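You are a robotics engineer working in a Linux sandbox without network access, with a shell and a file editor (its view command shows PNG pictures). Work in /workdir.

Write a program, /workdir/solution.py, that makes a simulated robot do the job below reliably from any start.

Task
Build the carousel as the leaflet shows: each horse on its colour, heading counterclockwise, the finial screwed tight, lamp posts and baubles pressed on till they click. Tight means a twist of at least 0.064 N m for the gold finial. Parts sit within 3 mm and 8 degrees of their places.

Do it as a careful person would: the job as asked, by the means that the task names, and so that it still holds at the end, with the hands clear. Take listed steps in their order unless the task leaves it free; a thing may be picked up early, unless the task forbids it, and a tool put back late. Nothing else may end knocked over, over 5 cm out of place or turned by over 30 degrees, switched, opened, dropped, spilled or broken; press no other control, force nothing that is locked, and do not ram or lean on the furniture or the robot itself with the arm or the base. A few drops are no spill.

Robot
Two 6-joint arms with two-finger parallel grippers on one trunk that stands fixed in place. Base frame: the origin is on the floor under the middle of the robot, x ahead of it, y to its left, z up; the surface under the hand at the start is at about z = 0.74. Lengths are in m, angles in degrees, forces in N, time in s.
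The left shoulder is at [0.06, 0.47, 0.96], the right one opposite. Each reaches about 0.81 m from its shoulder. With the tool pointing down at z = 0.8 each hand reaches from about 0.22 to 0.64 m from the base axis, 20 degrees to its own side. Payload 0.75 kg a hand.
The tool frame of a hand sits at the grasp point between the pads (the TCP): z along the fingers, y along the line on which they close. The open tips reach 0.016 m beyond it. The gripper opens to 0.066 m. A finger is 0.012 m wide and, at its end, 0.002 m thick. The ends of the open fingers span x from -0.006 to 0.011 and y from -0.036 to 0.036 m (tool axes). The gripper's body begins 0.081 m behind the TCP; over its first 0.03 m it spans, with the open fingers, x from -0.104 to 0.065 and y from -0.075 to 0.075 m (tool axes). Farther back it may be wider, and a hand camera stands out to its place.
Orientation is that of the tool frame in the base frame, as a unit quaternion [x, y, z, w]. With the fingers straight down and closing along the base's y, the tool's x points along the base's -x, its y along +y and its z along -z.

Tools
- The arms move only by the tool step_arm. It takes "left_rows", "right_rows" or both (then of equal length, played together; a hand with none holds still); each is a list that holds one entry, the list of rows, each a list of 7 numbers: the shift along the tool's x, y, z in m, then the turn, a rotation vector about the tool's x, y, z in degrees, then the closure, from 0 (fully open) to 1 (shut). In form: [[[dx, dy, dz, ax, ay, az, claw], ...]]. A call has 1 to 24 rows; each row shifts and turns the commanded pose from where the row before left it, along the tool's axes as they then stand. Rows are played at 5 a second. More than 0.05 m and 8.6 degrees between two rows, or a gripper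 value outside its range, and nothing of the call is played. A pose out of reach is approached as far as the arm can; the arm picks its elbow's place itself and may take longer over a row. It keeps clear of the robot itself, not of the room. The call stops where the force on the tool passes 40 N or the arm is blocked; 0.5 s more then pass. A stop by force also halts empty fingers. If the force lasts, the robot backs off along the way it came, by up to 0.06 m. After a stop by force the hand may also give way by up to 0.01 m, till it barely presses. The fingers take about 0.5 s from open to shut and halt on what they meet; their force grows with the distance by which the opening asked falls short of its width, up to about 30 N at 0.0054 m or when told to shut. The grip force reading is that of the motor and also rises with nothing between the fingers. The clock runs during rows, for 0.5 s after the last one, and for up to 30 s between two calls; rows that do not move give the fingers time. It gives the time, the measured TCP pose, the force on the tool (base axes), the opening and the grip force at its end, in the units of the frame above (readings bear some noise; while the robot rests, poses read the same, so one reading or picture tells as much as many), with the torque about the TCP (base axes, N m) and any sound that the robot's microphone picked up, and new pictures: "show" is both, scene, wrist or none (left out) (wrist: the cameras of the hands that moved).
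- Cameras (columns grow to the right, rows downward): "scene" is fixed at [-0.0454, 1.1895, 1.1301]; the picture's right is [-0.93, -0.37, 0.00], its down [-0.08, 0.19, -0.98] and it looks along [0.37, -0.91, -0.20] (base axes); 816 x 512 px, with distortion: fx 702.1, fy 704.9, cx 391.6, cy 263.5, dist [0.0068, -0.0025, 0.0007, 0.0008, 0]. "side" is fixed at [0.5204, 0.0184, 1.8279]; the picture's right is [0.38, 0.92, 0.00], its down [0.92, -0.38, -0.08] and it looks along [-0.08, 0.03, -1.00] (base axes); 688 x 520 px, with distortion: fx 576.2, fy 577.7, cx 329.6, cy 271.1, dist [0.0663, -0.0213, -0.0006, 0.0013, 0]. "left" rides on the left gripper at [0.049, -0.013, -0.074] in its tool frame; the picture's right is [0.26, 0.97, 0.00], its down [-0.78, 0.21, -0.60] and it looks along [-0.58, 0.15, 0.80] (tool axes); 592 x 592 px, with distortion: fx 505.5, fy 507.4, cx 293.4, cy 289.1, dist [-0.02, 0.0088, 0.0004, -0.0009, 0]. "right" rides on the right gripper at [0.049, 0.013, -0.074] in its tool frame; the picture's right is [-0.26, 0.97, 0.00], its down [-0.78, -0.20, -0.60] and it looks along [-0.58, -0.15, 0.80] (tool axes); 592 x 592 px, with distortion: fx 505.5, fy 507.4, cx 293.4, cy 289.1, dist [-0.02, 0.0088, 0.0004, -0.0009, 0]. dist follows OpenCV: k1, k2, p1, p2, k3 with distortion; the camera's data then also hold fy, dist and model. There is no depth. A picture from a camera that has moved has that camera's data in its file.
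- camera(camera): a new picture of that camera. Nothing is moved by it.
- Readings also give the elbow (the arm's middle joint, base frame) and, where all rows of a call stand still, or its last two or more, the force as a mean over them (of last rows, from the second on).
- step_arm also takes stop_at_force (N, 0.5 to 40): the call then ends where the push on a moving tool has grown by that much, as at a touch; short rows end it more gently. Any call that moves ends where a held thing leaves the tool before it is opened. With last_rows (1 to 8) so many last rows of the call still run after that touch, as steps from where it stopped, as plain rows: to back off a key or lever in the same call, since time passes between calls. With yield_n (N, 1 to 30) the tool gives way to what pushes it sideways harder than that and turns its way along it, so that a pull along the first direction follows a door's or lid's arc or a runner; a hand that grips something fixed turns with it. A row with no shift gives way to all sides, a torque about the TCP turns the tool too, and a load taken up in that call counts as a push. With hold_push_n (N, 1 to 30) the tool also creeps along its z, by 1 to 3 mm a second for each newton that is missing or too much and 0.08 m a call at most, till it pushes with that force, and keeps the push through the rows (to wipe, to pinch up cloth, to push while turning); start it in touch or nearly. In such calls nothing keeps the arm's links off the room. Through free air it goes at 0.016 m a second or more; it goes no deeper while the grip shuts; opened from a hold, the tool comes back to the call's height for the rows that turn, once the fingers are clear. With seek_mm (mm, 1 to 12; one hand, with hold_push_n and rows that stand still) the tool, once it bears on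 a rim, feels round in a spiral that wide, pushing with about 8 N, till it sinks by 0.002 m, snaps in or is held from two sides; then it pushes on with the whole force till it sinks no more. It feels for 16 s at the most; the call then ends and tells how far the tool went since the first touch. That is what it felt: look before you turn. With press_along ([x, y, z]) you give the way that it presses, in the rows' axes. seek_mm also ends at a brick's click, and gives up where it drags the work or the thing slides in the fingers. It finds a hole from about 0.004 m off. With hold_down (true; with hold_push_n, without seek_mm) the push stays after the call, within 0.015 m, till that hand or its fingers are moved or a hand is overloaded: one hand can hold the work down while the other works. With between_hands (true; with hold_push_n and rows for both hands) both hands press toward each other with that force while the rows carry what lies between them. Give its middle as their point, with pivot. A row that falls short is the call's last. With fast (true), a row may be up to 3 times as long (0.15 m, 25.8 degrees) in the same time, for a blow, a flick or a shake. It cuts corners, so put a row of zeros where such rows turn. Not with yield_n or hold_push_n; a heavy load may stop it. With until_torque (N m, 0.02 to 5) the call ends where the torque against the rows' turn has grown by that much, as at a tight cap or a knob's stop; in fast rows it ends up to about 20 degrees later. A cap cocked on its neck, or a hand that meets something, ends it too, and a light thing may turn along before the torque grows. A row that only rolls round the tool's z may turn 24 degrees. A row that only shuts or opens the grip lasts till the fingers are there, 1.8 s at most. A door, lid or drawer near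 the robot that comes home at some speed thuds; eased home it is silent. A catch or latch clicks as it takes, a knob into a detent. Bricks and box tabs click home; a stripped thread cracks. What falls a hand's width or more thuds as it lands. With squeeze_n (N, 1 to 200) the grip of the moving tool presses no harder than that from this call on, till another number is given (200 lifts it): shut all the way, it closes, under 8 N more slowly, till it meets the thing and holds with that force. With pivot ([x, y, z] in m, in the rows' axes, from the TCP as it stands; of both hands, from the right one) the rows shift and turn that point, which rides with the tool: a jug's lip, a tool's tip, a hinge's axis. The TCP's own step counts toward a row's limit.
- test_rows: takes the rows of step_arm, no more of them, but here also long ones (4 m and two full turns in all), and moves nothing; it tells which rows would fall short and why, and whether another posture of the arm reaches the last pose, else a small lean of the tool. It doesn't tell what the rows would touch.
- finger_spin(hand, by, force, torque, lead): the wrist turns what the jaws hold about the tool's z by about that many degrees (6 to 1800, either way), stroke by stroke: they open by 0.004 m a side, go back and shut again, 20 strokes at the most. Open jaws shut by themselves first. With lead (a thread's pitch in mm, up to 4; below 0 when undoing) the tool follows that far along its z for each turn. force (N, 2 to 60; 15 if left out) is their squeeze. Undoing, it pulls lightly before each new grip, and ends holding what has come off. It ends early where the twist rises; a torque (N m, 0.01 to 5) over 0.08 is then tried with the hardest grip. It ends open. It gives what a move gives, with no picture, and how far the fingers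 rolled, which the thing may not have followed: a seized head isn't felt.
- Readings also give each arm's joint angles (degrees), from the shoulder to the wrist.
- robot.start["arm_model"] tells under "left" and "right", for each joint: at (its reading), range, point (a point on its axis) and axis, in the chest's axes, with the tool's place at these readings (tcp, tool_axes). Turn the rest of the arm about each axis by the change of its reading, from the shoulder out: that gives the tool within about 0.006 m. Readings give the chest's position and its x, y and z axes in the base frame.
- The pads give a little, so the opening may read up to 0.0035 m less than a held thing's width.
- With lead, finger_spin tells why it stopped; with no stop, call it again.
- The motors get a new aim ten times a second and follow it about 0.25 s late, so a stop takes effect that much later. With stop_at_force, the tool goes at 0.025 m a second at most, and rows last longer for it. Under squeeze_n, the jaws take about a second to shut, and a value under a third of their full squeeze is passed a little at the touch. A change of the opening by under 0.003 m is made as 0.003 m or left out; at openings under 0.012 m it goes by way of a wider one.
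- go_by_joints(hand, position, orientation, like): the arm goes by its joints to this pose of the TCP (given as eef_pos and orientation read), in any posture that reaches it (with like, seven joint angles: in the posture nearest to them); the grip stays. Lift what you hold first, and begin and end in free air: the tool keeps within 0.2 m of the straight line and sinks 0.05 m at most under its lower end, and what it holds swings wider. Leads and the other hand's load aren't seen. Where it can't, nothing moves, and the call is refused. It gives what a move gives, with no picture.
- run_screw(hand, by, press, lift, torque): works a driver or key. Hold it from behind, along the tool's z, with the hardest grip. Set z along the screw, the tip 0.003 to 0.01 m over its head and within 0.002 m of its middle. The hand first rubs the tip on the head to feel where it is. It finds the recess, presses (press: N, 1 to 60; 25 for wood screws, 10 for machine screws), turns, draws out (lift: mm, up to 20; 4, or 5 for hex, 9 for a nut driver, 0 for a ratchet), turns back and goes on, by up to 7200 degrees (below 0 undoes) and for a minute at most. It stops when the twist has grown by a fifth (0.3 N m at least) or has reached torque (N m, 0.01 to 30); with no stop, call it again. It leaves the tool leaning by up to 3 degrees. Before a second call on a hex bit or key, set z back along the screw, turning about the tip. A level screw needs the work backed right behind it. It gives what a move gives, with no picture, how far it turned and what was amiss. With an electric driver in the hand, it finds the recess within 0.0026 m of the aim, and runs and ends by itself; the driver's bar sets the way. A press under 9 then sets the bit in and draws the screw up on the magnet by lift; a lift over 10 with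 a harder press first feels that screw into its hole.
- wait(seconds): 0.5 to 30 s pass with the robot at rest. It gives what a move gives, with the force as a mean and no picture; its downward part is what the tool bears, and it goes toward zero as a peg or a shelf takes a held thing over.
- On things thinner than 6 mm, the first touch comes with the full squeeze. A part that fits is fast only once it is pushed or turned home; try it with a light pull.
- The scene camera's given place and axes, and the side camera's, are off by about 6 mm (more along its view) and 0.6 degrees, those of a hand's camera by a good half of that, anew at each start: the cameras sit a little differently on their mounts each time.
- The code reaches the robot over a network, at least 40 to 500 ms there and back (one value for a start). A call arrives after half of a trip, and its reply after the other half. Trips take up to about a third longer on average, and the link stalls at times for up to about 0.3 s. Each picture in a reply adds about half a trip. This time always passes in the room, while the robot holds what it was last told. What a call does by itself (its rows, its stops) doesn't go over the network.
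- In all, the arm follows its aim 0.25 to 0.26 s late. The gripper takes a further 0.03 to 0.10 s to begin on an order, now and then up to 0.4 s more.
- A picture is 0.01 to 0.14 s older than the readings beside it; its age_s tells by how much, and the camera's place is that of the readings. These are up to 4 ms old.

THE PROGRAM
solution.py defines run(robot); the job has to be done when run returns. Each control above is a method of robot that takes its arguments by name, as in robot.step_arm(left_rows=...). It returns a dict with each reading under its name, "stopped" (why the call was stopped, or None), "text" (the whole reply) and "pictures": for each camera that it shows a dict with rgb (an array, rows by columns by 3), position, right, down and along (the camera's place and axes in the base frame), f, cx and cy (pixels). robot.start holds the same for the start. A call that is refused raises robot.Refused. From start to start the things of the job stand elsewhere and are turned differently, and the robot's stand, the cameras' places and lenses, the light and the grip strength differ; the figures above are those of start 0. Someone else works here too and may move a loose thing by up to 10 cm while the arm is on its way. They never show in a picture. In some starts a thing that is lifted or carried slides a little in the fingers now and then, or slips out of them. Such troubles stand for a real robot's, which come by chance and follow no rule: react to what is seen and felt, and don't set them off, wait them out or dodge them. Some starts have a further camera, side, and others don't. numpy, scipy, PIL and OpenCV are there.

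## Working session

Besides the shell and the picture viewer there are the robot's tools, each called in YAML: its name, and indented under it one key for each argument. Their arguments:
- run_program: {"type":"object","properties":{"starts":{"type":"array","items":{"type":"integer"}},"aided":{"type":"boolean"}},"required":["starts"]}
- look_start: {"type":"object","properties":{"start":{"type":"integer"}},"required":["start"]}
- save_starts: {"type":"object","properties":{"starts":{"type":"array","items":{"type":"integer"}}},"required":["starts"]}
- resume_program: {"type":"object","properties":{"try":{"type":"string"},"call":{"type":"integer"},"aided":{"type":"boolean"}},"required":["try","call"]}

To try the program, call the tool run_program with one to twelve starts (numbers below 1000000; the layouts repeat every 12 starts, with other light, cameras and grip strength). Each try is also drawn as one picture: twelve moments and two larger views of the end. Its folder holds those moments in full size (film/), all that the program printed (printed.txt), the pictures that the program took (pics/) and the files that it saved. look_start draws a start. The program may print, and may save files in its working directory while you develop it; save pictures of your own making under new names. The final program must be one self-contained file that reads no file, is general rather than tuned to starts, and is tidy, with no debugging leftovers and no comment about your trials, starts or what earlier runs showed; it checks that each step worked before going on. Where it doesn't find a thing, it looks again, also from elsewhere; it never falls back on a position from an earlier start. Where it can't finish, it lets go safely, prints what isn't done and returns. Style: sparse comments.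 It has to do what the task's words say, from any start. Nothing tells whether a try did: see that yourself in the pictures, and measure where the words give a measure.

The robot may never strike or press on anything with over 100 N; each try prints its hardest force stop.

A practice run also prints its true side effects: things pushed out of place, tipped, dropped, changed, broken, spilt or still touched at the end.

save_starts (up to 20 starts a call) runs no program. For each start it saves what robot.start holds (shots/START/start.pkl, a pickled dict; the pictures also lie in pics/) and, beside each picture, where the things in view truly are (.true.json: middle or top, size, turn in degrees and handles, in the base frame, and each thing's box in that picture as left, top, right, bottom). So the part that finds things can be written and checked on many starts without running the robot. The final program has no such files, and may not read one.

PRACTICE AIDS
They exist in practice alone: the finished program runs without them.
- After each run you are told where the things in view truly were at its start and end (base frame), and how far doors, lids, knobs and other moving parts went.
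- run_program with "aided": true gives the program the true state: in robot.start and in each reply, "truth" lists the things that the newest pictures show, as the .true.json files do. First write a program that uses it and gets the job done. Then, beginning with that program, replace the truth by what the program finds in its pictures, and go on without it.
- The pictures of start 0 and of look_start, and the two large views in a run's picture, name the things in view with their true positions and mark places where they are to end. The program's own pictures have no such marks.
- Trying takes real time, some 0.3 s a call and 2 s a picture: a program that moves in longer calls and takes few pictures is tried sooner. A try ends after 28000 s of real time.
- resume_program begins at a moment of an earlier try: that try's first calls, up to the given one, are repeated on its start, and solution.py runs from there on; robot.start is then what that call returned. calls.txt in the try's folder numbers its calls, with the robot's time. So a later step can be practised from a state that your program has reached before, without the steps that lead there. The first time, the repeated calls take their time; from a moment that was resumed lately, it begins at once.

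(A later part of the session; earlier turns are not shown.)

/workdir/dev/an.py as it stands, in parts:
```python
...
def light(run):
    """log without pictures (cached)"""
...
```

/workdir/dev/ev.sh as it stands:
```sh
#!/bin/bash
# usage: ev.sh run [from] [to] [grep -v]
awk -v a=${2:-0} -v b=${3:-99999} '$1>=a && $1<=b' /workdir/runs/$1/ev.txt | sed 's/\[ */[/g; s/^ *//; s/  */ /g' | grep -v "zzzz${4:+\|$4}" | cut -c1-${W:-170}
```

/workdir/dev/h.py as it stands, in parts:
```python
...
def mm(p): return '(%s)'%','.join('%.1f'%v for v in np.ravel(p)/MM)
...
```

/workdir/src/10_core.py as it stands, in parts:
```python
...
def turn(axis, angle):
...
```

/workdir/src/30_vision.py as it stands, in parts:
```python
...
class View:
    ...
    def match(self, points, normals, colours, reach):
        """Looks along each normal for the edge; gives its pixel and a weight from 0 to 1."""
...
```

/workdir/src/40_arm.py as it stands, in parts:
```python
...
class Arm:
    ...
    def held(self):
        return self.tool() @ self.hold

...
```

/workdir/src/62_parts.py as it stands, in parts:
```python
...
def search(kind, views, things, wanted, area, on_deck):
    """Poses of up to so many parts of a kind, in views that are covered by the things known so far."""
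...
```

```bash
cd /workdir/dev; W=150 bash ev.sh 032_start129 925 965; echo; W=150 bash ev.sh 033_start143 750 790; echo; W=170 bash ev.sh 037_start149 1300 1380
```

```text
926 t1669 line_up -> az 59 lean 31 roll 0 camover [true-(0.3,-1.3,-23.2) tilt178 yaw-109 vs tilt2 yaw58]
935 t1693 peck -> False (0.3,0.9,5.9)
941 t1702 TROUBLE the finial does not sit well in the hand @ build persist step set_in enter line_up
941 t1702 recover 
943 t1705 set_aside right
943 t1705 put_down (-180.0,-84.5,-50.0) tilt0 ()
953 t1724 find 
953 t1724 step 11 finial ck=1723.6 cpu163 wall2384 mem486
953 t1724 grasp finial (-180.0,-84.5,-32.5) r az -67 lean 32 roll 0 camunder op35
957 t1730 sight -> (-182.3,-68.9,-37.0) [true-(1.3,-1.1,-4.0) tilt108 yaw-95 vs tilt85 yaw34]
957 t1730 grasp finial (-182.3,-68.9,-37.0) r az -57 lean 38 roll 0 camunder op35
959 t1733 sight -> (-181.7,-69.1,-36.7) [true-(0.7,-0.9,-4.3) tilt108 yaw-95 vs tilt86 yaw30]
965 t1743 feel_hold -> op22.4 [true-(0.5,-1.1,-0.1) tilt109 yaw-94 vs tilt107 yaw19]

752 t1624 line_up -> az -63 lean 56 roll 0 camunder [true-(0.7,-0.8,1.5) tilt6 yaw73 vs tilt4 yaw11]
761 t1649 peck -> False (0.2,0.6,6.8)
767 t1658 line_up -> az -64 lean 59 roll -2 camunder [true-(0.2,-0.7,1.4) tilt11 yaw72 vs tilt10 yaw11]
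771 t1666 TROUBLE the finial does not go in @ build persist step set_in enter
771 t1666 recover 
772 t1667 set_aside left
772 t1667 put_down (-32.8,403.0,-38.9) tilt69 (2,)
775 t1674 STOPPED land/n3 stopped in row 8 (left hand): the force on the tool passed its limit at 46 N (the readings are from after the stop); the com
775 t1674 TROUBLE the left arm was stopped @ set_aside put_down poise land play take_stock
775 t1674 recover 
776 t1676 set_aside left
776 t1676 put_down (-164.9,8.8,-38.2) tilt86 ()
778 t1679 STOPPED cross/n3 stopped (left hand): the force on the tool passed its limit at 50 N (the readings are from after the stop); the commanded p
778 t1679 TROUBLE the finial slipped out of the hand @ move travel cross swing_far swing take_stock
778 t1679 recover 
779 t1680 find finial
786 t1693 TROUBLE the finial is not where it was @ build persist find sight
786 t1693 seek -> missing bauble finial

1303 t2501 peck -> True (-0.3,-0.1,-2.4)
1306 t2505 sink -> True (0.7,0.1,-0.1)
1311 t2513 press -> clicks+0 z-floor -0.1 F[9. 4. 13.] xy(4.0,-5.5)
1319 t2526 view_of -> bauble
1319 t2526 inspect -> (0.3,-0.1,0.5) [-0.1 -0.2 0. ] [true-(0.4,0.6,-0.3) tilt0 yaw-91 vs tilt0 yaw-77]
1319 t2526 thumb bauble(53.6,-3.6,113.6)
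1330 t2550 press -> clicks+0 z-floor -9.5 F[-6. -7. 1.] xy(-1.7,-2.2)
1332 t2552 TROUBLE the bauble does not click @ build persist step
1332 t2552 recover 
1333 t2553 find 
1333 t2553 step 15 bauble ck=2553.4 cpu188 wall3280 mem486
1338 t2562 view_of -> bauble
1338 t2562 inspect -> (-0.0,0.0,0.5) [0.3 0.2 -0. ] [true-(0.3,0.7,0.2) tilt0 yaw-61 vs tilt0 yaw-77]
1338 t2562 thumb bauble(53.7,1.3,113.1)
1352 t2590 HEARD snap
1352 t2590 press -> clicks+1 z-floor 2.4 F[-1. -4. 25.] xy(9.4,-6.6)
1354 t2592 true_up ck=2592.3
1359 t2602 view_of -> canopy [true-(-0.3,-0.3,0.1) tilt0 yaw-177 vs tilt0 yaw-177]
1359 t2602 astride right az 62 lean 33 roll 0 camover
1377 t2634 view_of -> canopy [true-(0.5,-0.3,0.1) tilt0 yaw-180 vs tilt0 yaw-179]
1377 t2634 withdraw 
1380 t2642 ok cpu192
```

```bash
cd /workdir/dev; cat t91.py; cat > t114.py <<'E'
import glob,re,numpy as np
R=[]
for f in sorted(glob.glob('/workdir/runs/03[37]_*/ev.txt')):
    step=None; th=0
    for l in open(f):
        w=l.split()
        if len(w)<4: continue
        if w[2]=='step': step=int(w[3]); th=0; kind=w[4]
        if w[2]=='thumb': th=1
        if w[2]=='press' and kind=='bauble':
            m=re.search(r'clicks\+(\d) z-floor (\S+) F\[(.*?)\] xy\((.*?)\)',l)
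            a=np.radians({12:0,13:90,14:270,15:180}[step]); Rm=np.array([[np.cos(a),np.sin(a)],[-np.sin(a),np.cos(a)]])
            R.append((f.split('/')[3],step,th,int(m[1]),float(m[2]),np.array(m[3].split(),float),np.array(m[4].split(','),float)))
print(len(R))
for r in R:
    if r[2] or np.hypot(*r[6])>5: print(*r)
d=np.array([np.hypot(*r[6]) for r in R if not r[2]]); print(np.percentile(d,[10,50,75,90,99]), np.mean([r[3] for r in R if not r[2]]))
print(np.percentile([r[4] for r in R if not r[2]],[1,10,50,90]))
E
python3 t114.py
```

```text
import glob,re,numpy as np
rows=[]
for f in sorted(glob.glob('/workdir/runs/03[12]_*/out.txt')):
    cur=[];kind=None;first=None
    for l in open(f):
        m=re.match(r'# step \d+ (\w+)',l)
        if m: kind=m[1]
        m=re.match(r'\d+ t\d+ (\w+)/n3 . op([\d.]+) g(\d+) F\[(.*?)\] part \[(.*?)\]',l)
        if m:
            v=(np.array(m[4].split(),float),np.array(m[5].split(),float),int(m[3]))
            if m[1]=='land': first=v[1]
            if m[1]=='sink': z0=v[1][2]
            if m[1]=='press': cur.append(v)
        if l.startswith('# press ->') and cur:
            rows.append((kind,len(cur),cur[-1][0][2],np.linalg.norm((cur[-2 if len(cur)>1 else -1][1]-first)[:2]),cur[-2 if len(cur)>1 else -1][1][2]-z0,cur[-1][1][2]-z0,float(l.split('z-floor')[1].split()[0])-5,cur[-1][2],'+1' in l)); cur=[]
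for k in('post','bauble'):
    R=np.array([r[1:] for r in rows if r[0]==k],float)
    print(k,len(R))
    for n in sorted(set(R[:,0])):
        S=R[R[:,0]==n]; print(' steps',n,'n',len(S),'F',S[:,1].mean().round(1),'drift',S[:,2].mean().round(1),S[:,2].max().round(1),'dz before',S[:,3].mean().round(1),S[:,3].min().round(1),'dz after',S[:,4].mean().round(1),S[:,4].min().round(1),'z-goal',S[:,5].min().round(1),'grip',S[:,6].min(),'ok',S[:,7].mean().round(2))
92
033_start133 12 1 1 5.1 [ 3. -1. 24.] [ 3.9 -3.8]
033_start134 13 0 1 1.0 [-5.  2. 13.] [-3.6 -3.9]
033_start135 12 0 1 2.0 [ 7. -5.  8.] [3.9 5.6]
033_start140 12 0 1 3.1 [-6.  6. 11.] [3.6 3.9]
037_start146 14 1 0 -2.6 [0. 0. 2.] [-3.6  3.2]
037_start146 14 1 0 -2.7 [-3.  1.  2.] [-5.2  2. ]
037_start146 14 1 0 -1.9 [-1.  0.  1.] [-4.8  2. ]
037_start146 14 1 1 5.0 [ 3.  1. 22.] [-0.   4.6]
037_start148 15 0 1 1.1 [-4.  5. 10.] [3.9 4. ]
037_start149 14 0 1 -0.0 [ 0.  2. 19.] [4.3 4.8]
037_start149 15 0 0 -0.1 [ 9.  4. 13.] [ 4.  -5.5]
037_start149 15 1 0 -9.5 [-6. -7.  1.] [-1.7 -2.2]
037_start149 15 1 1 2.4 [-1. -4. 25.] [ 9.4 -6.6]
037_start152 14 0 1 1.4 [-4. -2. 14.] [ 3.4 -4.8]
037_start154 15 0 1 1.4 [-6.  6. 12.] [4.8 3.7]
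037_start155 14 1 1 4.3 [-8. -9. 20.] [ 5.5 -8.3]
[2.47553373 3.85225806 4.58447924 4.8147681  6.80472793] 0.9523809523809523
[-0.017  1.13   2.4    3.2  ]
```

```bash
cd /workdir/dev; cat > t115.py <<'E'
from an import *
import glob,os,re
rows=[]
for d in sorted(glob.glob('/workdir/runs/03[1237]_*')):
    if not os.path.exists(d+'/log.pkl'): continue
    run=d.split('/')[-1]; L=light(run); O=np.array([.525,Y0.get(int(run.split('start')[1])%12,0),.79]); held=None; out=[l for l in open(d+'/out.txt') if l.split() and l.split()[0].isdigit()]
    ev=[l for l in open(d+'/ev.txt')]
    for i,l in enumerate(ev):
        w=l.split()
        if len(w)<4: continue
        if w[2]=='grasp': held=w[3]; g=l.split(')')[1].strip(); gz=eval(w[4])[2]; g0=int(w[0])
        if w[2]=='put_down' and held[-1]=='H' and w[4]=='tilt0':
            n=int(w[0]); lg=[int(o.split()[0]) for o in out if 'let_go' in o and n<int(o.split()[0])<n+25]
            if not lg: continue
            m=lg[0]; name=held[:-1]+' horse'; side=[k for k in L[m][1] if 'rows' in k][0][:-5]
            for k in range(m,len(L)):
                r=L[k][2]; T=[t for t in (r and r.get('pictures') and r.get('truth') or []) if t['name']==name]
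                if T: break
            if not T: continue
            fh=[x for x in ev[i:i+4] if 'feel_hold' in x]
            mm_=re.search(r'true-\((.*?)\) tilt(\d+) yaw(-?\d+) vs tilt(\d+) yaw(-?\d+)',fh[0]) if fh else None
            if not mm_: continue
            yaw=int(mm_[5])*DEG; R=turn(Z,-yaw)[:3,:3]
            p=[np.array(L[j][2][side+'_eef_pos']) for j in range(m-3,m+2)]
            tool=Rotation.from_quat(L[m][2][side+'_orientation']).as_matrix()
            part=[np.array(re.search(r'part \[(.*?)\]',o)[1].split(),float) for o in out if int(o.split()[0]) in(m-3,m-2) and 'part [' in o]
            rows.append((T[0]['tilt']>10,run[:3]+' '+run[9:],m,'lying' if gz<-25 else 'stood',n-g0,np.round(R@tool[:,2],1),np.round(R@tool[:,1],1),mm(R@(p[1]-p[0])),part[-1][2]-eval(w[3])[2] if part else None,mm_[1],mm_[2],mm_[4],mm(R@(np.array(T[0]['centre'])-O-np.array(eval(w[3]))*MM)),T[0]['tilt'],L[m-1][2][side+'_opening']))
print(len(rows))
for j,r in enumerate(rows):
    if r[0] or j%8==0: print(*[('%.1f'%x if isinstance(x,np.floating) else x) for x in r])
for key in('lying','stood'): print(key,sum(r[3]==key for r in rows),sum(r[0] for r in rows if r[3]==key))
s=np.array([[float(x) for x in r[7][1:-1].split(',')] for r in rows]); f=np.array([r[0] for r in rows])
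print(np.percentile(norm(s[~f,:2],axis=1),[10,50,90]),norm(s[f,:2],axis=1).round(1))
E
python3 t115.py | sed 's/  */ /g; s/\[ /[/g' | cut -c1-190
```

```text
82
False 032 120 108 stood 25 [0.8 0.3 -0.6] [-0.3 0.9 -0. ] (-0.7,-1.6,-7.3) 0.9 0.4,0.9,-0.8 1 0 (6.0,-0.6,44.0) 0 0.0026
True 032 121 187 stood 62 [0.7 -0.1 -0.7] [0.1 1. -0. ] (1.6,2.5,-5.0) 1.7 2.6,-0.3,-2.0 0 0 (35.0,-25.5,6.0) 90 0.0027
False 032 123 194 stood 43 [0.6 0.1 -0.8] [0.2 -1. 0. ] (-1.9,0.7,-8.0) 0.1 -0.8,0.4,-0.8 1 0 (5.1,-1.2,44.0) 1 0.0028
True 032 128 160 stood 8 [0.4 0.2 -0.9] [0.5 -0.9 0. ] (-1.3,-2.4,-5.1) 0.7 -0.3,-0.9,-1.4 1 1 (87.8,-37.4,6.0) 90 0.0025
False 033 132 115 stood 30 [0.8 0.3 -0.6] [-0.3 0.9 -0. ] (1.4,-3.4,-5.5) 0.5 0.8,0.4,-1.0 1 1 (8.1,-3.0,44.0) 0 0.0024
False 033 137 342 stood 46 [-0.4 -0.7 -0.6] [0.9 -0.5 0. ] (0.7,-1.5,-6.4) 1.5 -0.5,-1.3,0.1 0 0 (5.0,-0.5,44.0) 0 0.0028
False 033 141 142 stood 25 [-0.2 0.9 -0.3] [-1. -0.2 0. ] (-1.8,-0.4,-6.2) 0.4 0.5,-1.6,-0.3 1 0 (2.7,2.2,44.0) 0 0.0028
True 033 142 331 stood 81 [-0.7 0.1 -0.7] [0.1 1. -0. ] (-1.7,2.5,-5.5) 0.7 -0.7,0.3,-0.3 4 3 (25.5,-1.9,15.0) 73 0.003
True 037 144 179 stood 27 [0.6 -0.3 -0.7] [0.5 0.9 -0. ] (-0.4,-1.9,-5.3) 1.9 1.9,0.2,-2.1 1 0 (52.7,-43.7,10.0) 84 0.0026
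False 037 144 615 stood 7 [-0.2 -0. -1. ] [0.1 -1. 0. ] (-1.1,0.2,-6.2) 0.4 -0.5,0.2,-1.0 1 1 (5.0,-1.1,44.0) 0 0.0029
False 037 144 739 stood 8 [0. -0. -1.] [0. 1. -0.] (0.6,-2.4,-4.6) 1.1 -0.6,0.3,-0.9 0 1 (5.0,-2.0,44.0) 0 0.0026
False 037 148 371 stood 8 [0. 0.3 -1. ] [1. -0.1 0. ] (1.8,2.3,-5.9) 0.4 -0.2,0.0,-0.5 0 0 (6.5,2.0,44.0) 0 0.0025
False 037 152 136 stood 9 [0. 0. -1.] [-0.8 0.5 -0. ] (1.1,-0.2,-6.4) 0.1 0.2,-0.7,-0.3 0 0 (5.5,-0.4,44.0) 0 0.0026
True 037 154 215 stood 27 [-0.5 -0.5 -0.8] [0.7 -0.7 0. ] (3.3,-0.6,-5.9) 1.1 0.7,-0.6,-0.8 1 0 (34.1,16.1,6.0) 90 0.0023
False 037 154 345 stood 26 [-0.1 -0.8 -0.6] [1. -0.1 -0. ] (1.7,-1.7,-6.2) 0.5 -0.8,-1.9,-1.0 0 0 (5.0,-2.5,44.0) 1 0.0026
lying 2 0
stood 80 5
[1.07 2.02 3.35] [3. 2.7 3. 1.9 3.4]
```

```bash
cd /workdir/dev; cat sh.sh; bash sh.sh 037_start144 761 765 refine | cut -c1-200; bash sh.sh 037_start144 828 831 refine | cut -c1-200;  bash sh.sh 037_start144 851 853 refine | cut -c1-200; cat an.py | head -40; ls ../runs/037_start144/*.pkl | tail -22 | tr '\n' ' ' | sed 's#../runs/037_start144/##g'
```

```text
#!/bin/bash
# usage: sh.sh run [from] [to] [extra grep -v]
sed 's/np.float64//g; s/\[ */[/g; s/  */ /g' /workdir/runs/$1/out.txt | awk -v a=${2:-0} -v b=${3:-99999} '{ if ($1+0>0) n=$1+0; if (n>=a && n<=b) print }' | grep -v "/look \|/park \|/watch ${4:+\|$4}" | cut -c1-160
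761 t1477 look/n3 l op65.8 g0 F[-4. 9. 3.] tool [-138.8 -29.2 9.2]
# sight -> (-128.7,-32.6,-39.8) [true-(0.3,-0.5,-0.1) tilt83 yaw139 vs tilt83 yaw139]
762 t1479 grasp/n3 l op15.1 g0 F[-4. 7. 4.] tool [-112. -9.9 -9.9]
763 t1482 land/n3 l op15.1 g0 F[-4. 9. 3.] tool [-114. -10.1 -18.4]
764 t1484 land/n3 l op15.3 g1 F[-6. 11. 10.] tool [-113. -10.1 -19.2]
# TROUBLE the left hand falls short @ persist step set_in fetch grasp confirm
Trouble: the left hand falls short.
# recover 
765 t1485 lift/n3 l op15.1 g0 F[4. -10. -6.] tool [-112.4 -10.8 -1.8]
# find 
# step 6 tealH ck=1485.2 cpu136 wall1791 mem483
# grasp tealH (-128.7,-32.6,-39.8) r az 36 lean 53 roll -15 camunder op15
828 t1611 grasp/n3 r op15.0 g0 F[-6. -12. 3.] tool [-112.6 -4.3 -9.1]
829 t1614 land/n3 r op15.0 g0 F[-5. -13. 4.] tool [-112.6 -6.7 -18.9]
830 t1616 land/n3 r op14.7 g0 F[-5. -12. 6.] tool [-111.7 -3.6 -20.5]
# TROUBLE the right hand falls short @ persist step set_in fetch grasp confirm
Trouble: the right hand falls short.
# recover 
831 t1617 lift/n3 r op15.0 g0 F[6. 13. -5.] tool [-111.8 -2.7 -3.8]
# find 
# step 6 tealH ck=1617.3 cpu149 wall1919 mem483
# grasp tealH (-130.5,-30.9,-39.9) r az 18 lean 40 roll 20 camover op15
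851 t1658 grasp/n3 l op15.2 g0 F[-3. 6. 3.] tool [-115.4 -11.9 -11.8]
852 t1660 land/n3 l op15.2 g0 F[-3. 8. 3.] tool [-116.5 -10.8 -22.1]
853 t1663 land/n3 l op15.3 g1 F[-5. 9. 9.] tool [-114. -12.7 -23.8]
# TROUBLE the left hand falls short @ persist step set_in fetch grasp confirm
Trouble: the left hand falls short.
# recover 
from h import *
import glob,re
class L0(Log):
    def __init__(s): s.start={}
def light(run):
    """log without pictures (cached)"""
    f=f'/workdir/runs/{run}/light.pkl'
    import os
    if not os.path.exists(f):
        out=[]
        with open(f'/workdir/runs/{run}/log.pkl','rb') as g:
            while True:
                try: l=pickle.load(g)
                except Exception: break
                if l[2]: l[2]['pictures']={k:None for k in l[2].get('pictures') or {}}
                out.append(l)
        pickle.dump(out,open(f,'wb'))
    return pickle.load(open(f,'rb'))
def builder(run,t=0):
    f=[f for f in sorted(glob.glob(f'/workdir/runs/{run}/ck_*')) ]; g=[x for x in f if float(x.split('ck_')[1][:-4])<=t+.5] or f[:1]
    return load_ck(g[-1],L0())
def calls(run,want):
    out={}
    with open(f'/workdir/runs/{run}/log.pkl','rb') as f:
        for n in range(max(want)+1):
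            l=pickle.load(f)
            if n in want: out[n]=l
    return out
def views(run,ns,b=None):
    C=calls(run,ns); b=b or builder(run,C[ns[0]][2]['time_s']); V=[]
    for n in ns:
        r=C[n][2]
        for a in b.arms: a.note(r)
        a=[a for a in b.arms if a.side in r['pictures']][0]; a.rest=lambda **k:None; v=a.look(); v.truth=[dict(t,c=np.array(t['centre'])-b.O) for t in r.get('truth') or []]; V.append(v)
    return b,V
def show(ims,cols=4):
    import os
    cols=min(cols,len(ims))
    while len(ims)%cols: ims.append(ims[0]*0)
    if os.path.exists('/workdir/v/m.png'): os.remove('/workdir/v/m.png')
ck_0430.8.pkl ck_0572.4.pkl ck_0591.8.pkl ck_0721.5.pkl ck_0821.5.pkl ck_0842.8.pkl ck_0980.2.pkl ck_1088.5.pkl ck_1152.9.pkl ck_1175.2.pkl ck_1296.3.pkl ck_1410.2.pkl ck_1485.2.pkl ck_1514.8.pkl ck_1532.5.pkl ck_1617.3.pkl ck_1639.9.pkl ck_1663.8.pkl ck_1689.8.pkl ck_1712.1.pkl light.pkl log.pkl 
```

```bash
cd /workdir/dev; grep -n "thumb bauble" ../runs/037_start146/ev.txt | head -2; bash sh.sh 037_start149 1322 1353 "refine" | cut -c1-110; n=$(grep "thumb bauble" ../runs/037_start146/ev.txt | head -1 | awk '{print $1}'); bash sh.sh 037_start146 $((n+4)) $((n+16)) refine | cut -c1-110
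```

```text
267:1237 t1942  thumb bauble(2.2,52.8,113.5)
275:1257 t1974  thumb bauble(2.2,53.1,113.4)
1322 t2534 send/n3 r op26.6 g0 F[-4. -3. -5.] tool [49.9 -6.5 185.1]
1323 t2535 hover/n3 r op26.6 g0 F[16. 15. -0.] tool [50.1 -6.4 176.3]
1324 t2536 thumb/n3 r op5.0 g0 F[15. 15. 1.] tool [50.1 -6.2 176.2]
1325 t2539 land/n3 r op5.0 g0 F[-13. -12. -1.] tool [49.8 -5.7 147.6]
1326 t2541 land/n3 r op5.0 g0 F[-12. -12. -2.] tool [49.9 -7.5 146.5]
1327 t2544 land/n3 r op5.0 g0 F[-12. -12. -2.] tool [48.9 -7.2 146.3]
1328 t2546 land/n3 r op5.0 g0 F[-3. -3. 1.] tool [50.3 -6.4 146.3]
1329 t2549 land/n3 r op5.0 g0 F[-11. -12. -1.] tool [51.1 -7. 139.7]
1330 t2550 press/n3 r op5.0 g0 F[-6. -7. 1.] tool [48.9 -8.5 122.6]
# press -> clicks+0 z-floor -9.5 F[-6. -7. 1.] xy(-1.7,-2.2)
1331 t2551 slacken/n3 r op5.0 g0 F[3. 2. 0.] tool [49.1 -8.6 122.6]
1332 t2552 lift/n3 r op5.0 g0 F[-0. -0. -5.] tool [49.4 -7.3 157.9]
# TROUBLE the bauble does not click @ build persist step
Trouble: the bauble does not click.
# recover 
1333 t2553 lift/n3 r op5.0 g0 F[-14. -12. -3.] tool [50.1 -6.7 176.2]
# find 
# step 15 bauble ck=2553.4 cpu188 wall3280 mem486
1334 t2556 send/n3 l op65.5 g0 F[-8. 5. 0.] tool [-10.2 74. 140.2]
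1335 t2557 look/n3 l op65.5 g0 F[-6. 4. 0.] tool [-9.5 73.4 140.9]
1336 t2558 send/n3 l op65.5 g0 F[2. -2. -2.] tool [-10. 73.6 204.9]
1337 t2561 send/n3 l op65.5 g0 F[-12. 6. -1.] tool [81.7 75.7 176.1]
1338 t2562 look/n3 l op65.5 g0 F[-13. 6. -1.] tool [81.7 75.7 176.1]
# view_of -> bauble
# inspect -> (-0.0,0.0,0.5) [0.3 0.2 -0. ] [true-(0.3,0.7,0.2) tilt0 yaw-61 vs tilt0 yaw-77]
# thumb bauble(53.7,1.3,113.1)
1339 t2566 send/n3 l op65.5 g0 F[6. -0. 2.] tool [-189.1 469.9 261.5]
1340 t2569 send/n3 r op5.0 g0 F[14. 11. 1.] tool [50.5 -8.2 171.7]
1341 t2571 thumb/n3 r op5.0 g0 F[13. 11. -1.] tool [50.1 -7.9 171.5]
1342 t2573 land/n3 r op5.0 g0 F[-13. -8. -1.] tool [48.8 -7.8 141.4]
1343 t2576 land/n3 r op5.0 g0 F[-12. -8. 0.] tool [50. -8.2 141.7]
1344 t2578 land/n3 r op5.0 g0 F[-13. -8. -1.] tool [49.9 -8.2 141.9]
1345 t2581 land/n3 r op5.0 g0 F[-12. -7. 1.] tool [50.8 -8.8 135.4]
1346 t2582 press/n3 r op5.8 g2 F[-9. -7. 6.] tool [53.2 -10.5 133.7]
1347 t2583 press/n3 r op5.8 g2 F[3. 2. 11.] tool [54.2 -10.4 132. ]
1348 t2585 press/n3 r op5.8 g1 F[-6. -6. 13.] tool [54.7 -10.6 131.5]
1349 t2586 press/n3 r op5.8 g1 F[-1. -1. 17.] tool [55.4 -11.3 131.1]
1350 t2587 press/n3 r op5.8 g2 F[2. 0. 19.] tool [56.3 -11.9 130.7]
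1351 t2588 press/n3 r op5.8 g2 F[4. 1. 24.] tool [57.2 -12.4 130.5]
1352 t2590 press/n3 r op5.8 g1 F[-1. -4. 25.] tool [58.7 -14.4 129.5] {'heard': 'snap'}
# HEARD snap
# press -> clicks+1 z-floor 2.4 F[-1. -4. 25.] xy(9.4,-6.6)
1353 t2591 slacken/n3 r op5.4 g1 F[-1. -2. -1.] tool [60.1 -16.2 130.2]
1241 t1950 thumb/n3 l op5.1 g0 F[0. -0. -4.] tool [1.3 53.1 175.4]
1242 t1952 land/n3 l op5.1 g0 F[14. -9. 1.] tool [2.6 53.6 146.5]
1243 t1954 land/n3 l op5.1 g0 F[12. -8. 1.] tool [2.4 56.2 146.3]
1244 t1956 land/n3 l op5.1 g0 F[14. -8. 1.] tool [1.6 55.9 145.2]
1245 t1958 land/n3 l op5.1 g0 F[15. -8. 1.] tool [2.6 53.9 145.7]
1246 t1960 land/n3 l op5.1 g0 F[13. -8. 0.] tool [2.3 54.6 136.5]
1247 t1962 press/n3 l op5.3 g0 F[7. -5. 2.] tool [0.8 55.8 133.7]
1248 t1962 press/n3 l op5.3 g0 F[0. -2. 1.] tool [-0.5 56.6 131.4]
1249 t1964 press/n3 l op5.3 g0 F[0. 0. 2.] tool [-1.2 57.6 128.3]
# press -> clicks+0 z-floor -2.6 F[0. 0. 2.] xy(-3.6,3.2)
1250 t1964 slacken/n3 l op5.3 g0 F[3. -3. -0.] tool [-1.1 56.9 128.4]
1251 t1966 lift/n3 l op5.1 g0 F[1. -0. -4.] tool [-1.6 57.1 163.6]
# TROUBLE the bauble does not click @ build persist step
Trouble: the bauble does not click.
# recover 
1252 t1967 lift/n3 l op5.1 g0 F[-0. 0. -3.] tool [-1.6 57.5 182.8]
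# find 
# step 14 bauble ck=1966.6 cpu148 wall2740 mem297
1253 t1969 send/n3 r op66.0 g0 F[-6. -11. -1.] tool [-113.9 16.1 157.5]
```

```bash
cd /workdir/dev; cat > t116.py <<'E'
import glob,re,numpy as np
rows=[]
for f in sorted(glob.glob('/workdir/runs/03[1237]_*/out.txt')+glob.glob('/workdir/runs/027_*/out.txt')):
    cur=[];kind=None;first=None
    for l in open(f):
        m=re.match(r'# step \d+ (\w+)',l)
        if m: kind=m[1]
        m=re.match(r'\d+ t\d+ (\w+)/n3 . op([\d.]+) g(\d+) F\[(.*?)\] part \[(.*?)\]',l)
        if m:
            v=(np.array(m[4].split(),float),np.array(m[5].split(),float))
            if m[1]=='sink': first=v[1]; cur=[]
            if m[1]=='press': cur.append(v)
        if l.startswith('# press ->') and cur:
            if kind=='bauble':
                a=np.arctan2(first[1],first[0]); k=np.round(a/np.pi*2)*np.pi/2; R=np.array([[np.cos(k),np.sin(k),0],[-np.sin(k),np.cos(k),0],[0,0,1]])
                rows.append((np.degrees(a-k),*(R@first)[:2],*(R@cur[-1][1]),len(cur),'+1' in l,cur[-1][0][2]))
            cur=[]
R=np.array(rows,float); np.set_printoptions(suppress=True,precision=1,linewidth=150)
print(len(R)); print('yaw  start r,t   end r,t,z  n ok F')
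for lo,hi in((-20,-6),(-6,-4),(-4,-2),(-2,0),(0,2),(2,4),(4,20)):
    S=R[(R[:,0]>=lo)&(R[:,0]<hi)]
    if len(S): print(lo,hi,len(S),S.mean(0),'zmin %.1f'%S[:,5].min())
print(R[R[:,7]==0]); print(R[np.argsort(R[:,5])[:8]]); d=np.hypot(R[:,3]-48,R[:,4]); print(R[np.argsort(-d)[:8]])
E
python3 t116.py
```

```text
209
yaw  start r,t   end r,t,z  n ok F
-20 -6 10 [-7.  56.1 -6.9 58.1 -7.9 97.8  1.9  1.  11.3] zmin 97.1
-6 -4 21 [-4.9 55.8 -4.8 57.6 -5.6 97.4  2.   1.  12.2] zmin 91.7
-4 -2 50 [-3.  55.2 -2.9 57.1 -3.5 98.   1.8  0.9 10.8] zmin 95.4
-2 0 43 [-1.1 55.3 -1.1 57.2 -1.3 98.1  1.5  1.  10.4] zmin 96.6
0 2 41 [ 0.8 55.4  0.8 57.5  1.  97.9  1.8  1.  10.7] zmin 96.1
2 4 24 [ 3.  55.4  2.9 57.1  3.3 98.1  1.7  1.  11.1] zmin 96.6
4 20 20 [ 7.3 54.9  7.  57.3  7.1 97.9  2.4  0.9 12. ] zmin 96.1
[[ 1.  55.8  1.  58.2  1.6 96.4  5.   0.  20. ]
 [-3.6 55.2 -3.5 58.5 -8.  96.2  5.   0.  22. ]
 [ 5.  55.8  4.9 60.2  6.1 96.3  6.   0.  20. ]
 [ 7.8 52.7  7.2 57.1  6.  96.6 14.   0.  26. ]
 [-3.3 55.  -3.2 56.8 -2.4 99.9  6.   0.  24. ]
 [-5.  55.4 -4.8 57.7 -4.7 97.8  6.   0.  16. ]
 [-3.3 53.7 -3.1 57.  -8.7 95.4  4.   0.  13. ]
 [ 3.9 53.3  3.6 55.5  4.6 98.7  6.   0.  20. ]]
[[-5.  56.9 -5.  59.8 -8.9 91.7  9.   1.  33. ]
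 [-4.3 56.5 -4.2 58.9 -5.6 95.4  4.   1.  19. ]
 [-3.3 53.7 -3.1 57.  -8.7 95.4  4.   0.  13. ]
 [ 4.2 54.4  4.  57.2  7.8 96.1  2.   1.  11. ]
 [ 1.9 56.2  1.9 59.8  3.3 96.1  2.   1.  14. ]
 [-3.6 55.2 -3.5 58.5 -8.  96.2  5.   0.  22. ]
 [ 5.  55.8  4.9 60.2  6.1 96.3  6.   0.  20. ]
 [-3.2 54.3 -3.  55.8 -3.2 96.4  1.   1.   9. ]]
[[ 15.2  56.3  15.3  57.5  15.8  97.5   1.    1.   10. ]
 [ -7.3  58.6  -7.5  59.8  -9.   98.1   2.    1.   13. ]
 [ -5.   56.9  -5.   59.8  -8.9  91.7   9.    1.   33. ]
 [  7.8  57.2   7.8  60.4   7.4  97.7   3.    1.   18. ]
 [ -8.   54.   -7.6  57.5 -10.8  97.7   2.    1.   12. ]
 [ -5.2  57.6  -5.2  59.5  -8.1  97.3   2.    1.   14. ]
 [ 12.4  53.7  11.8  56.1  11.5  98.1   3.    1.   11. ]
 [  5.   55.8   4.9  60.2   6.1  96.3   6.    0.   20. ]]
```

```bash
cd /workdir/runs; for f in 03[1237]_*/ev.txt 027_*/ev.txt; do grep -A3 "thumb \(post\|bauble\)" $f | grep "thumb\|press ->" | sed 's/  */ /g' | awk -v r=${f%%/*} '/thumb/{k=$4; next} {print r, k, $5,$6,$7,$8,$9,$10,$11,$12}' ; done | sed 's/_start/ /' | cut -c1-110 | awk '{c[substr($3,1,4) $4]++; if ($4=="clicks+0") print} END{for(k in c) print k,c[k]}'
```

```text
037 146 bauble(2.2,52.8,113.5) clicks+0 z-floor -2.6 F[0. 0. 2.] xy(-3.6,3.2) 
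037 146 bauble(2.2,53.1,113.4) clicks+0 z-floor -2.7 F[-3. 1. 2.] xy(-5.2,2.0) 
037 146 bauble(1.5,53.2,113.7) clicks+0 z-floor -1.9 F[-1. 0. 1.] xy(-4.8,2.0) 
037 149 bauble(53.6,-3.6,113.6) clicks+0 z-floor -9.5 F[-6. -7. 1.] xy(-1.7,-2.2) 
postclicks+1 10
baubclicks+0 4
baubclicks+1 7
```

```bash
cd /workdir; diff <(sed -n '/def press/,/def view_of\|def inspect/p' src_bak13/85_fitting.py) <(sed -n '/def press/,/def view_of/p' src/85_fitting.py); grep -n "def fit_shape" -A48 src/30_vision.py; cat dev/sub.py; cat dev/dry.py | head -60
```

```text
1,2c1,2
<     def press(self, arm, point, floor, clicks, centring=0.0):
<         """Presses harder and harder with a point of the tool, till there is one more click or it sinks to the floor.
---
>     def press(self, arm, point, floor, forces, centring):
>         """Presses with a point of the tool, force after force, till there is a click or it sinks to the place `floor`.
5,11c5,12
<         aim, first = arm.aim, apply(arm.tool(), [point])[0]
<         for force in np.minimum(np.arange(6, 48, 3), 28):
<             place = apply(arm.tool(), [point])[0]
<             if self.clicks() > clicks or place[2] < floor:
<                 break
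<             aim = aim + centring * (arm.joints(shift(*(first - place)[:2]) @ arm.tool(), arm.q) - arm.q)
<             arm.play([aim + arm.give(force * DOWN, point)] * 2)
---
>         aim = arm.aim
>         with suppress(Trouble):
>             for force in forces:
>                 offset = apply(arm.tool(), [point])[0] - floor
>                 if self.clicked() or offset[2] < 0:
>                     break
>                 aim = aim + centring * (arm.joints(shift(*-offset[:2]) @ arm.tool(), arm.q) - arm.q)
>                 arm.play([aim + arm.give(force * DOWN, point)] * 2)
15c16
<         top, clicks = raised(part.pose, 2 * part.shape.middle[2] - MM), self.clicks()
---
>         top = raised(part.pose, 2 * part.shape.middle[2] - MM)
27c28
<         self.press(arm, point, top[2, 3] - 9 * MM, clicks, float(part.kind is POST))
---
>         self.press(arm, point, top[:3, 3] + 9 * MM * DOWN, THUMB_FORCES, 1.0 * (part.kind is POST))
31c32
<     def inspect(self, part, seat):
---
>     def view_of(self, part, seat):
241:def fit_shape(shape, pose, views, prior, others=(), reaches=(8, 5, 3, 2)):
242-    """Fits a pose to the edges in the views. prior(pose) gives a stiffness and the nudge that it wants.
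243-
244-    Returns the pose, the share of edge points that were met, their number, and the pose's stiffness."""
245-    for reach in reaches:
246-        about = apply(pose, shape.middle[None])[0]
247-        slopes, offsets, weights = (np.concatenate(v) for v in zip(*(
248-            view.evidence(shape, pose, others, reach, about) for view in views)))
249-        nudge, firmness = solve(slopes, offsets, weights, *prior(pose), reach)
250-        pose = shift(*about) @ twist(nudge) @ shift(*-about) @ pose
251-    met = np.minimum(2 * weights, 1) / (1 + ((offsets - slopes @ nudge) / 1.2) ** 4)
252-    return pose, met.sum() / (len(met) + 3), len(met), firmness
253-
def sub(f,a,b,n=1):
    p=f'/workdir/src/{f}'+'.py'*(f[-3:]!='.py'); s=open(p).read()
    assert s.count(a)>=1,(f,a)
    if n==1: assert s.count(a)==1,(f,a,s.count(a))
    open(p,'w').write(s.replace(a,b))
def cut(f,a,b,new):
    p=f'/workdir/src/{f}'+'.py'*(f[-3:]!='.py'); s=open(p).read()
    i=s.index(a); j=s.index(b,i) if b else len(s)
    open(p,'w').write(s[:i]+new+s[j:])
"""dry run of the planning on a kinematic mock, no vision"""
from x import *
from mock import Mock
import traceback
class M(Mock):
    def step_arm(s,show=None,**k):
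        r=Mock.step_arm(s,None,**k); s.t=getattr(s,'t',0)+.8
        for h in ('left','right'):
            if h+'_rows' in k: s.t+=.2*len(k[h+'_rows'][0])
            if s.o[h]<1e-4: r[h+'_opening']=s.width
        return r
    def go_by_joints(s,**k):
        s.t=getattr(s,'t',0)+2.2; r=Mock.go_by_joints(s,**k)
        for h in ('left','right'):
            if s.o[h]<1e-4: r[h+'_opening']=s.width
        return r
class V:
    def __init__(s): s.screens=[]
    def cover(s,*a): pass
Arm.look=lambda arm:(arm.rest(),V())[1]
class Dry(Builder):
    def persist(s,job,*a): return Builder.persist(s,job,*a,tries=3)
    n=0; log=''
    def say(s,t): s.log+=t+' '
    def sight(s,p,v,*a): pass
    def feel_hold(s,a): pass
    def witness(s,w): return w.look()
    def register(s,v,seat): return v
    def measure(s,p,pose,v,spread=None):
        if p.kind is FINIAL and spread==(1.5,1.5,2,2,2,2): return raised(pose,-3*MM),.8
        return pose,.8
    def wind(s,arm,f,h,t): s.say('stroke%d'%((len(t)-1)*7.5))
    def square_up(s,c,pose,*a): return pose
    def survey(s): pass
    def find(s):
        for p in s.those(MISSING):
            spot=np.r_[p.middle[:2],ground(p.middle)]; s.look_at(s.nearer(spot),spot,.27); p.state=LOOSE
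            if p.pose[2,2]<.95: p.pose=dropped(p.shape,(shift(*p.middle)@turn(Z,np.arctan2(p.pose[1,2],p.pose[0,2]))@turn(Y,p.kind.rests[1])@shift(*-p.shape.middle))[None])[0]
            s.say('->(%d,%d)'%tuple(p.middle[:2]/MM))
    def press(s,arm,*a): arm.clicked=True
    def grasp(s,arm,part,tool,opening):
        s.robot.width=.023 if part.kind is FINIAL else part.kind.width-MM
        s.say('%s:%s%d'%(''.join(w[:2] for w in part.kind.name.split()),arm.side[0],np.arccos(-tool[2,2])/DEG)); return Builder.grasp(s,arm,part,tool,opening)
    def put_down(s,arm,pose,*a): s.say('?' if a else 'v' if pose[2,2]>.9 else '_'); Builder.put_down(s,arm,pose,*a)
    def rake(s,p): s.say('RAKE(%d,%d)'%tuple(p.middle[:2]/MM)); Builder.rake(s,p)
    def sink(s,arm,goal): s.say('=%d'%(np.arccos(-arm.tool()[2,2])/DEG)); return Builder.sink(s,arm,goal)
    def recover(s): s.say('RECOVER'); Builder.recover(s)
import lib
_init=Trouble.__init__
def ti(s,*a):
    _init(s,*a); print('   at',' '.join(f.name for f in traceback.extract_stack()[4:-1]))
Trouble.__init__=ti
lib.refine=lambda kind,start,*a,**k:(start,.8)
if __name__=='__main__':
  for s in map(int,sys.argv[1:]):
    r=M(s); r.start=pickle.load(open(f'/workdir/dev/known{s}.pkl','rb'))['start']; b=fill(Dry(r),s); t0=time.process_time()
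    try: b.build(); b.withdraw()
    except Trouble as e: print('FAIL',e); pickle.dump([(p.pose,p.state) for p in b.parts],open(f'fail{s}.pkl','wb'))
    except Exception: traceback.print_exc()
    print(s,'done',b.done,'cpu %.0f sim %.0f calls %d'%(time.process_time()-t0,r.t,r.n),b.log,flush=True)
```

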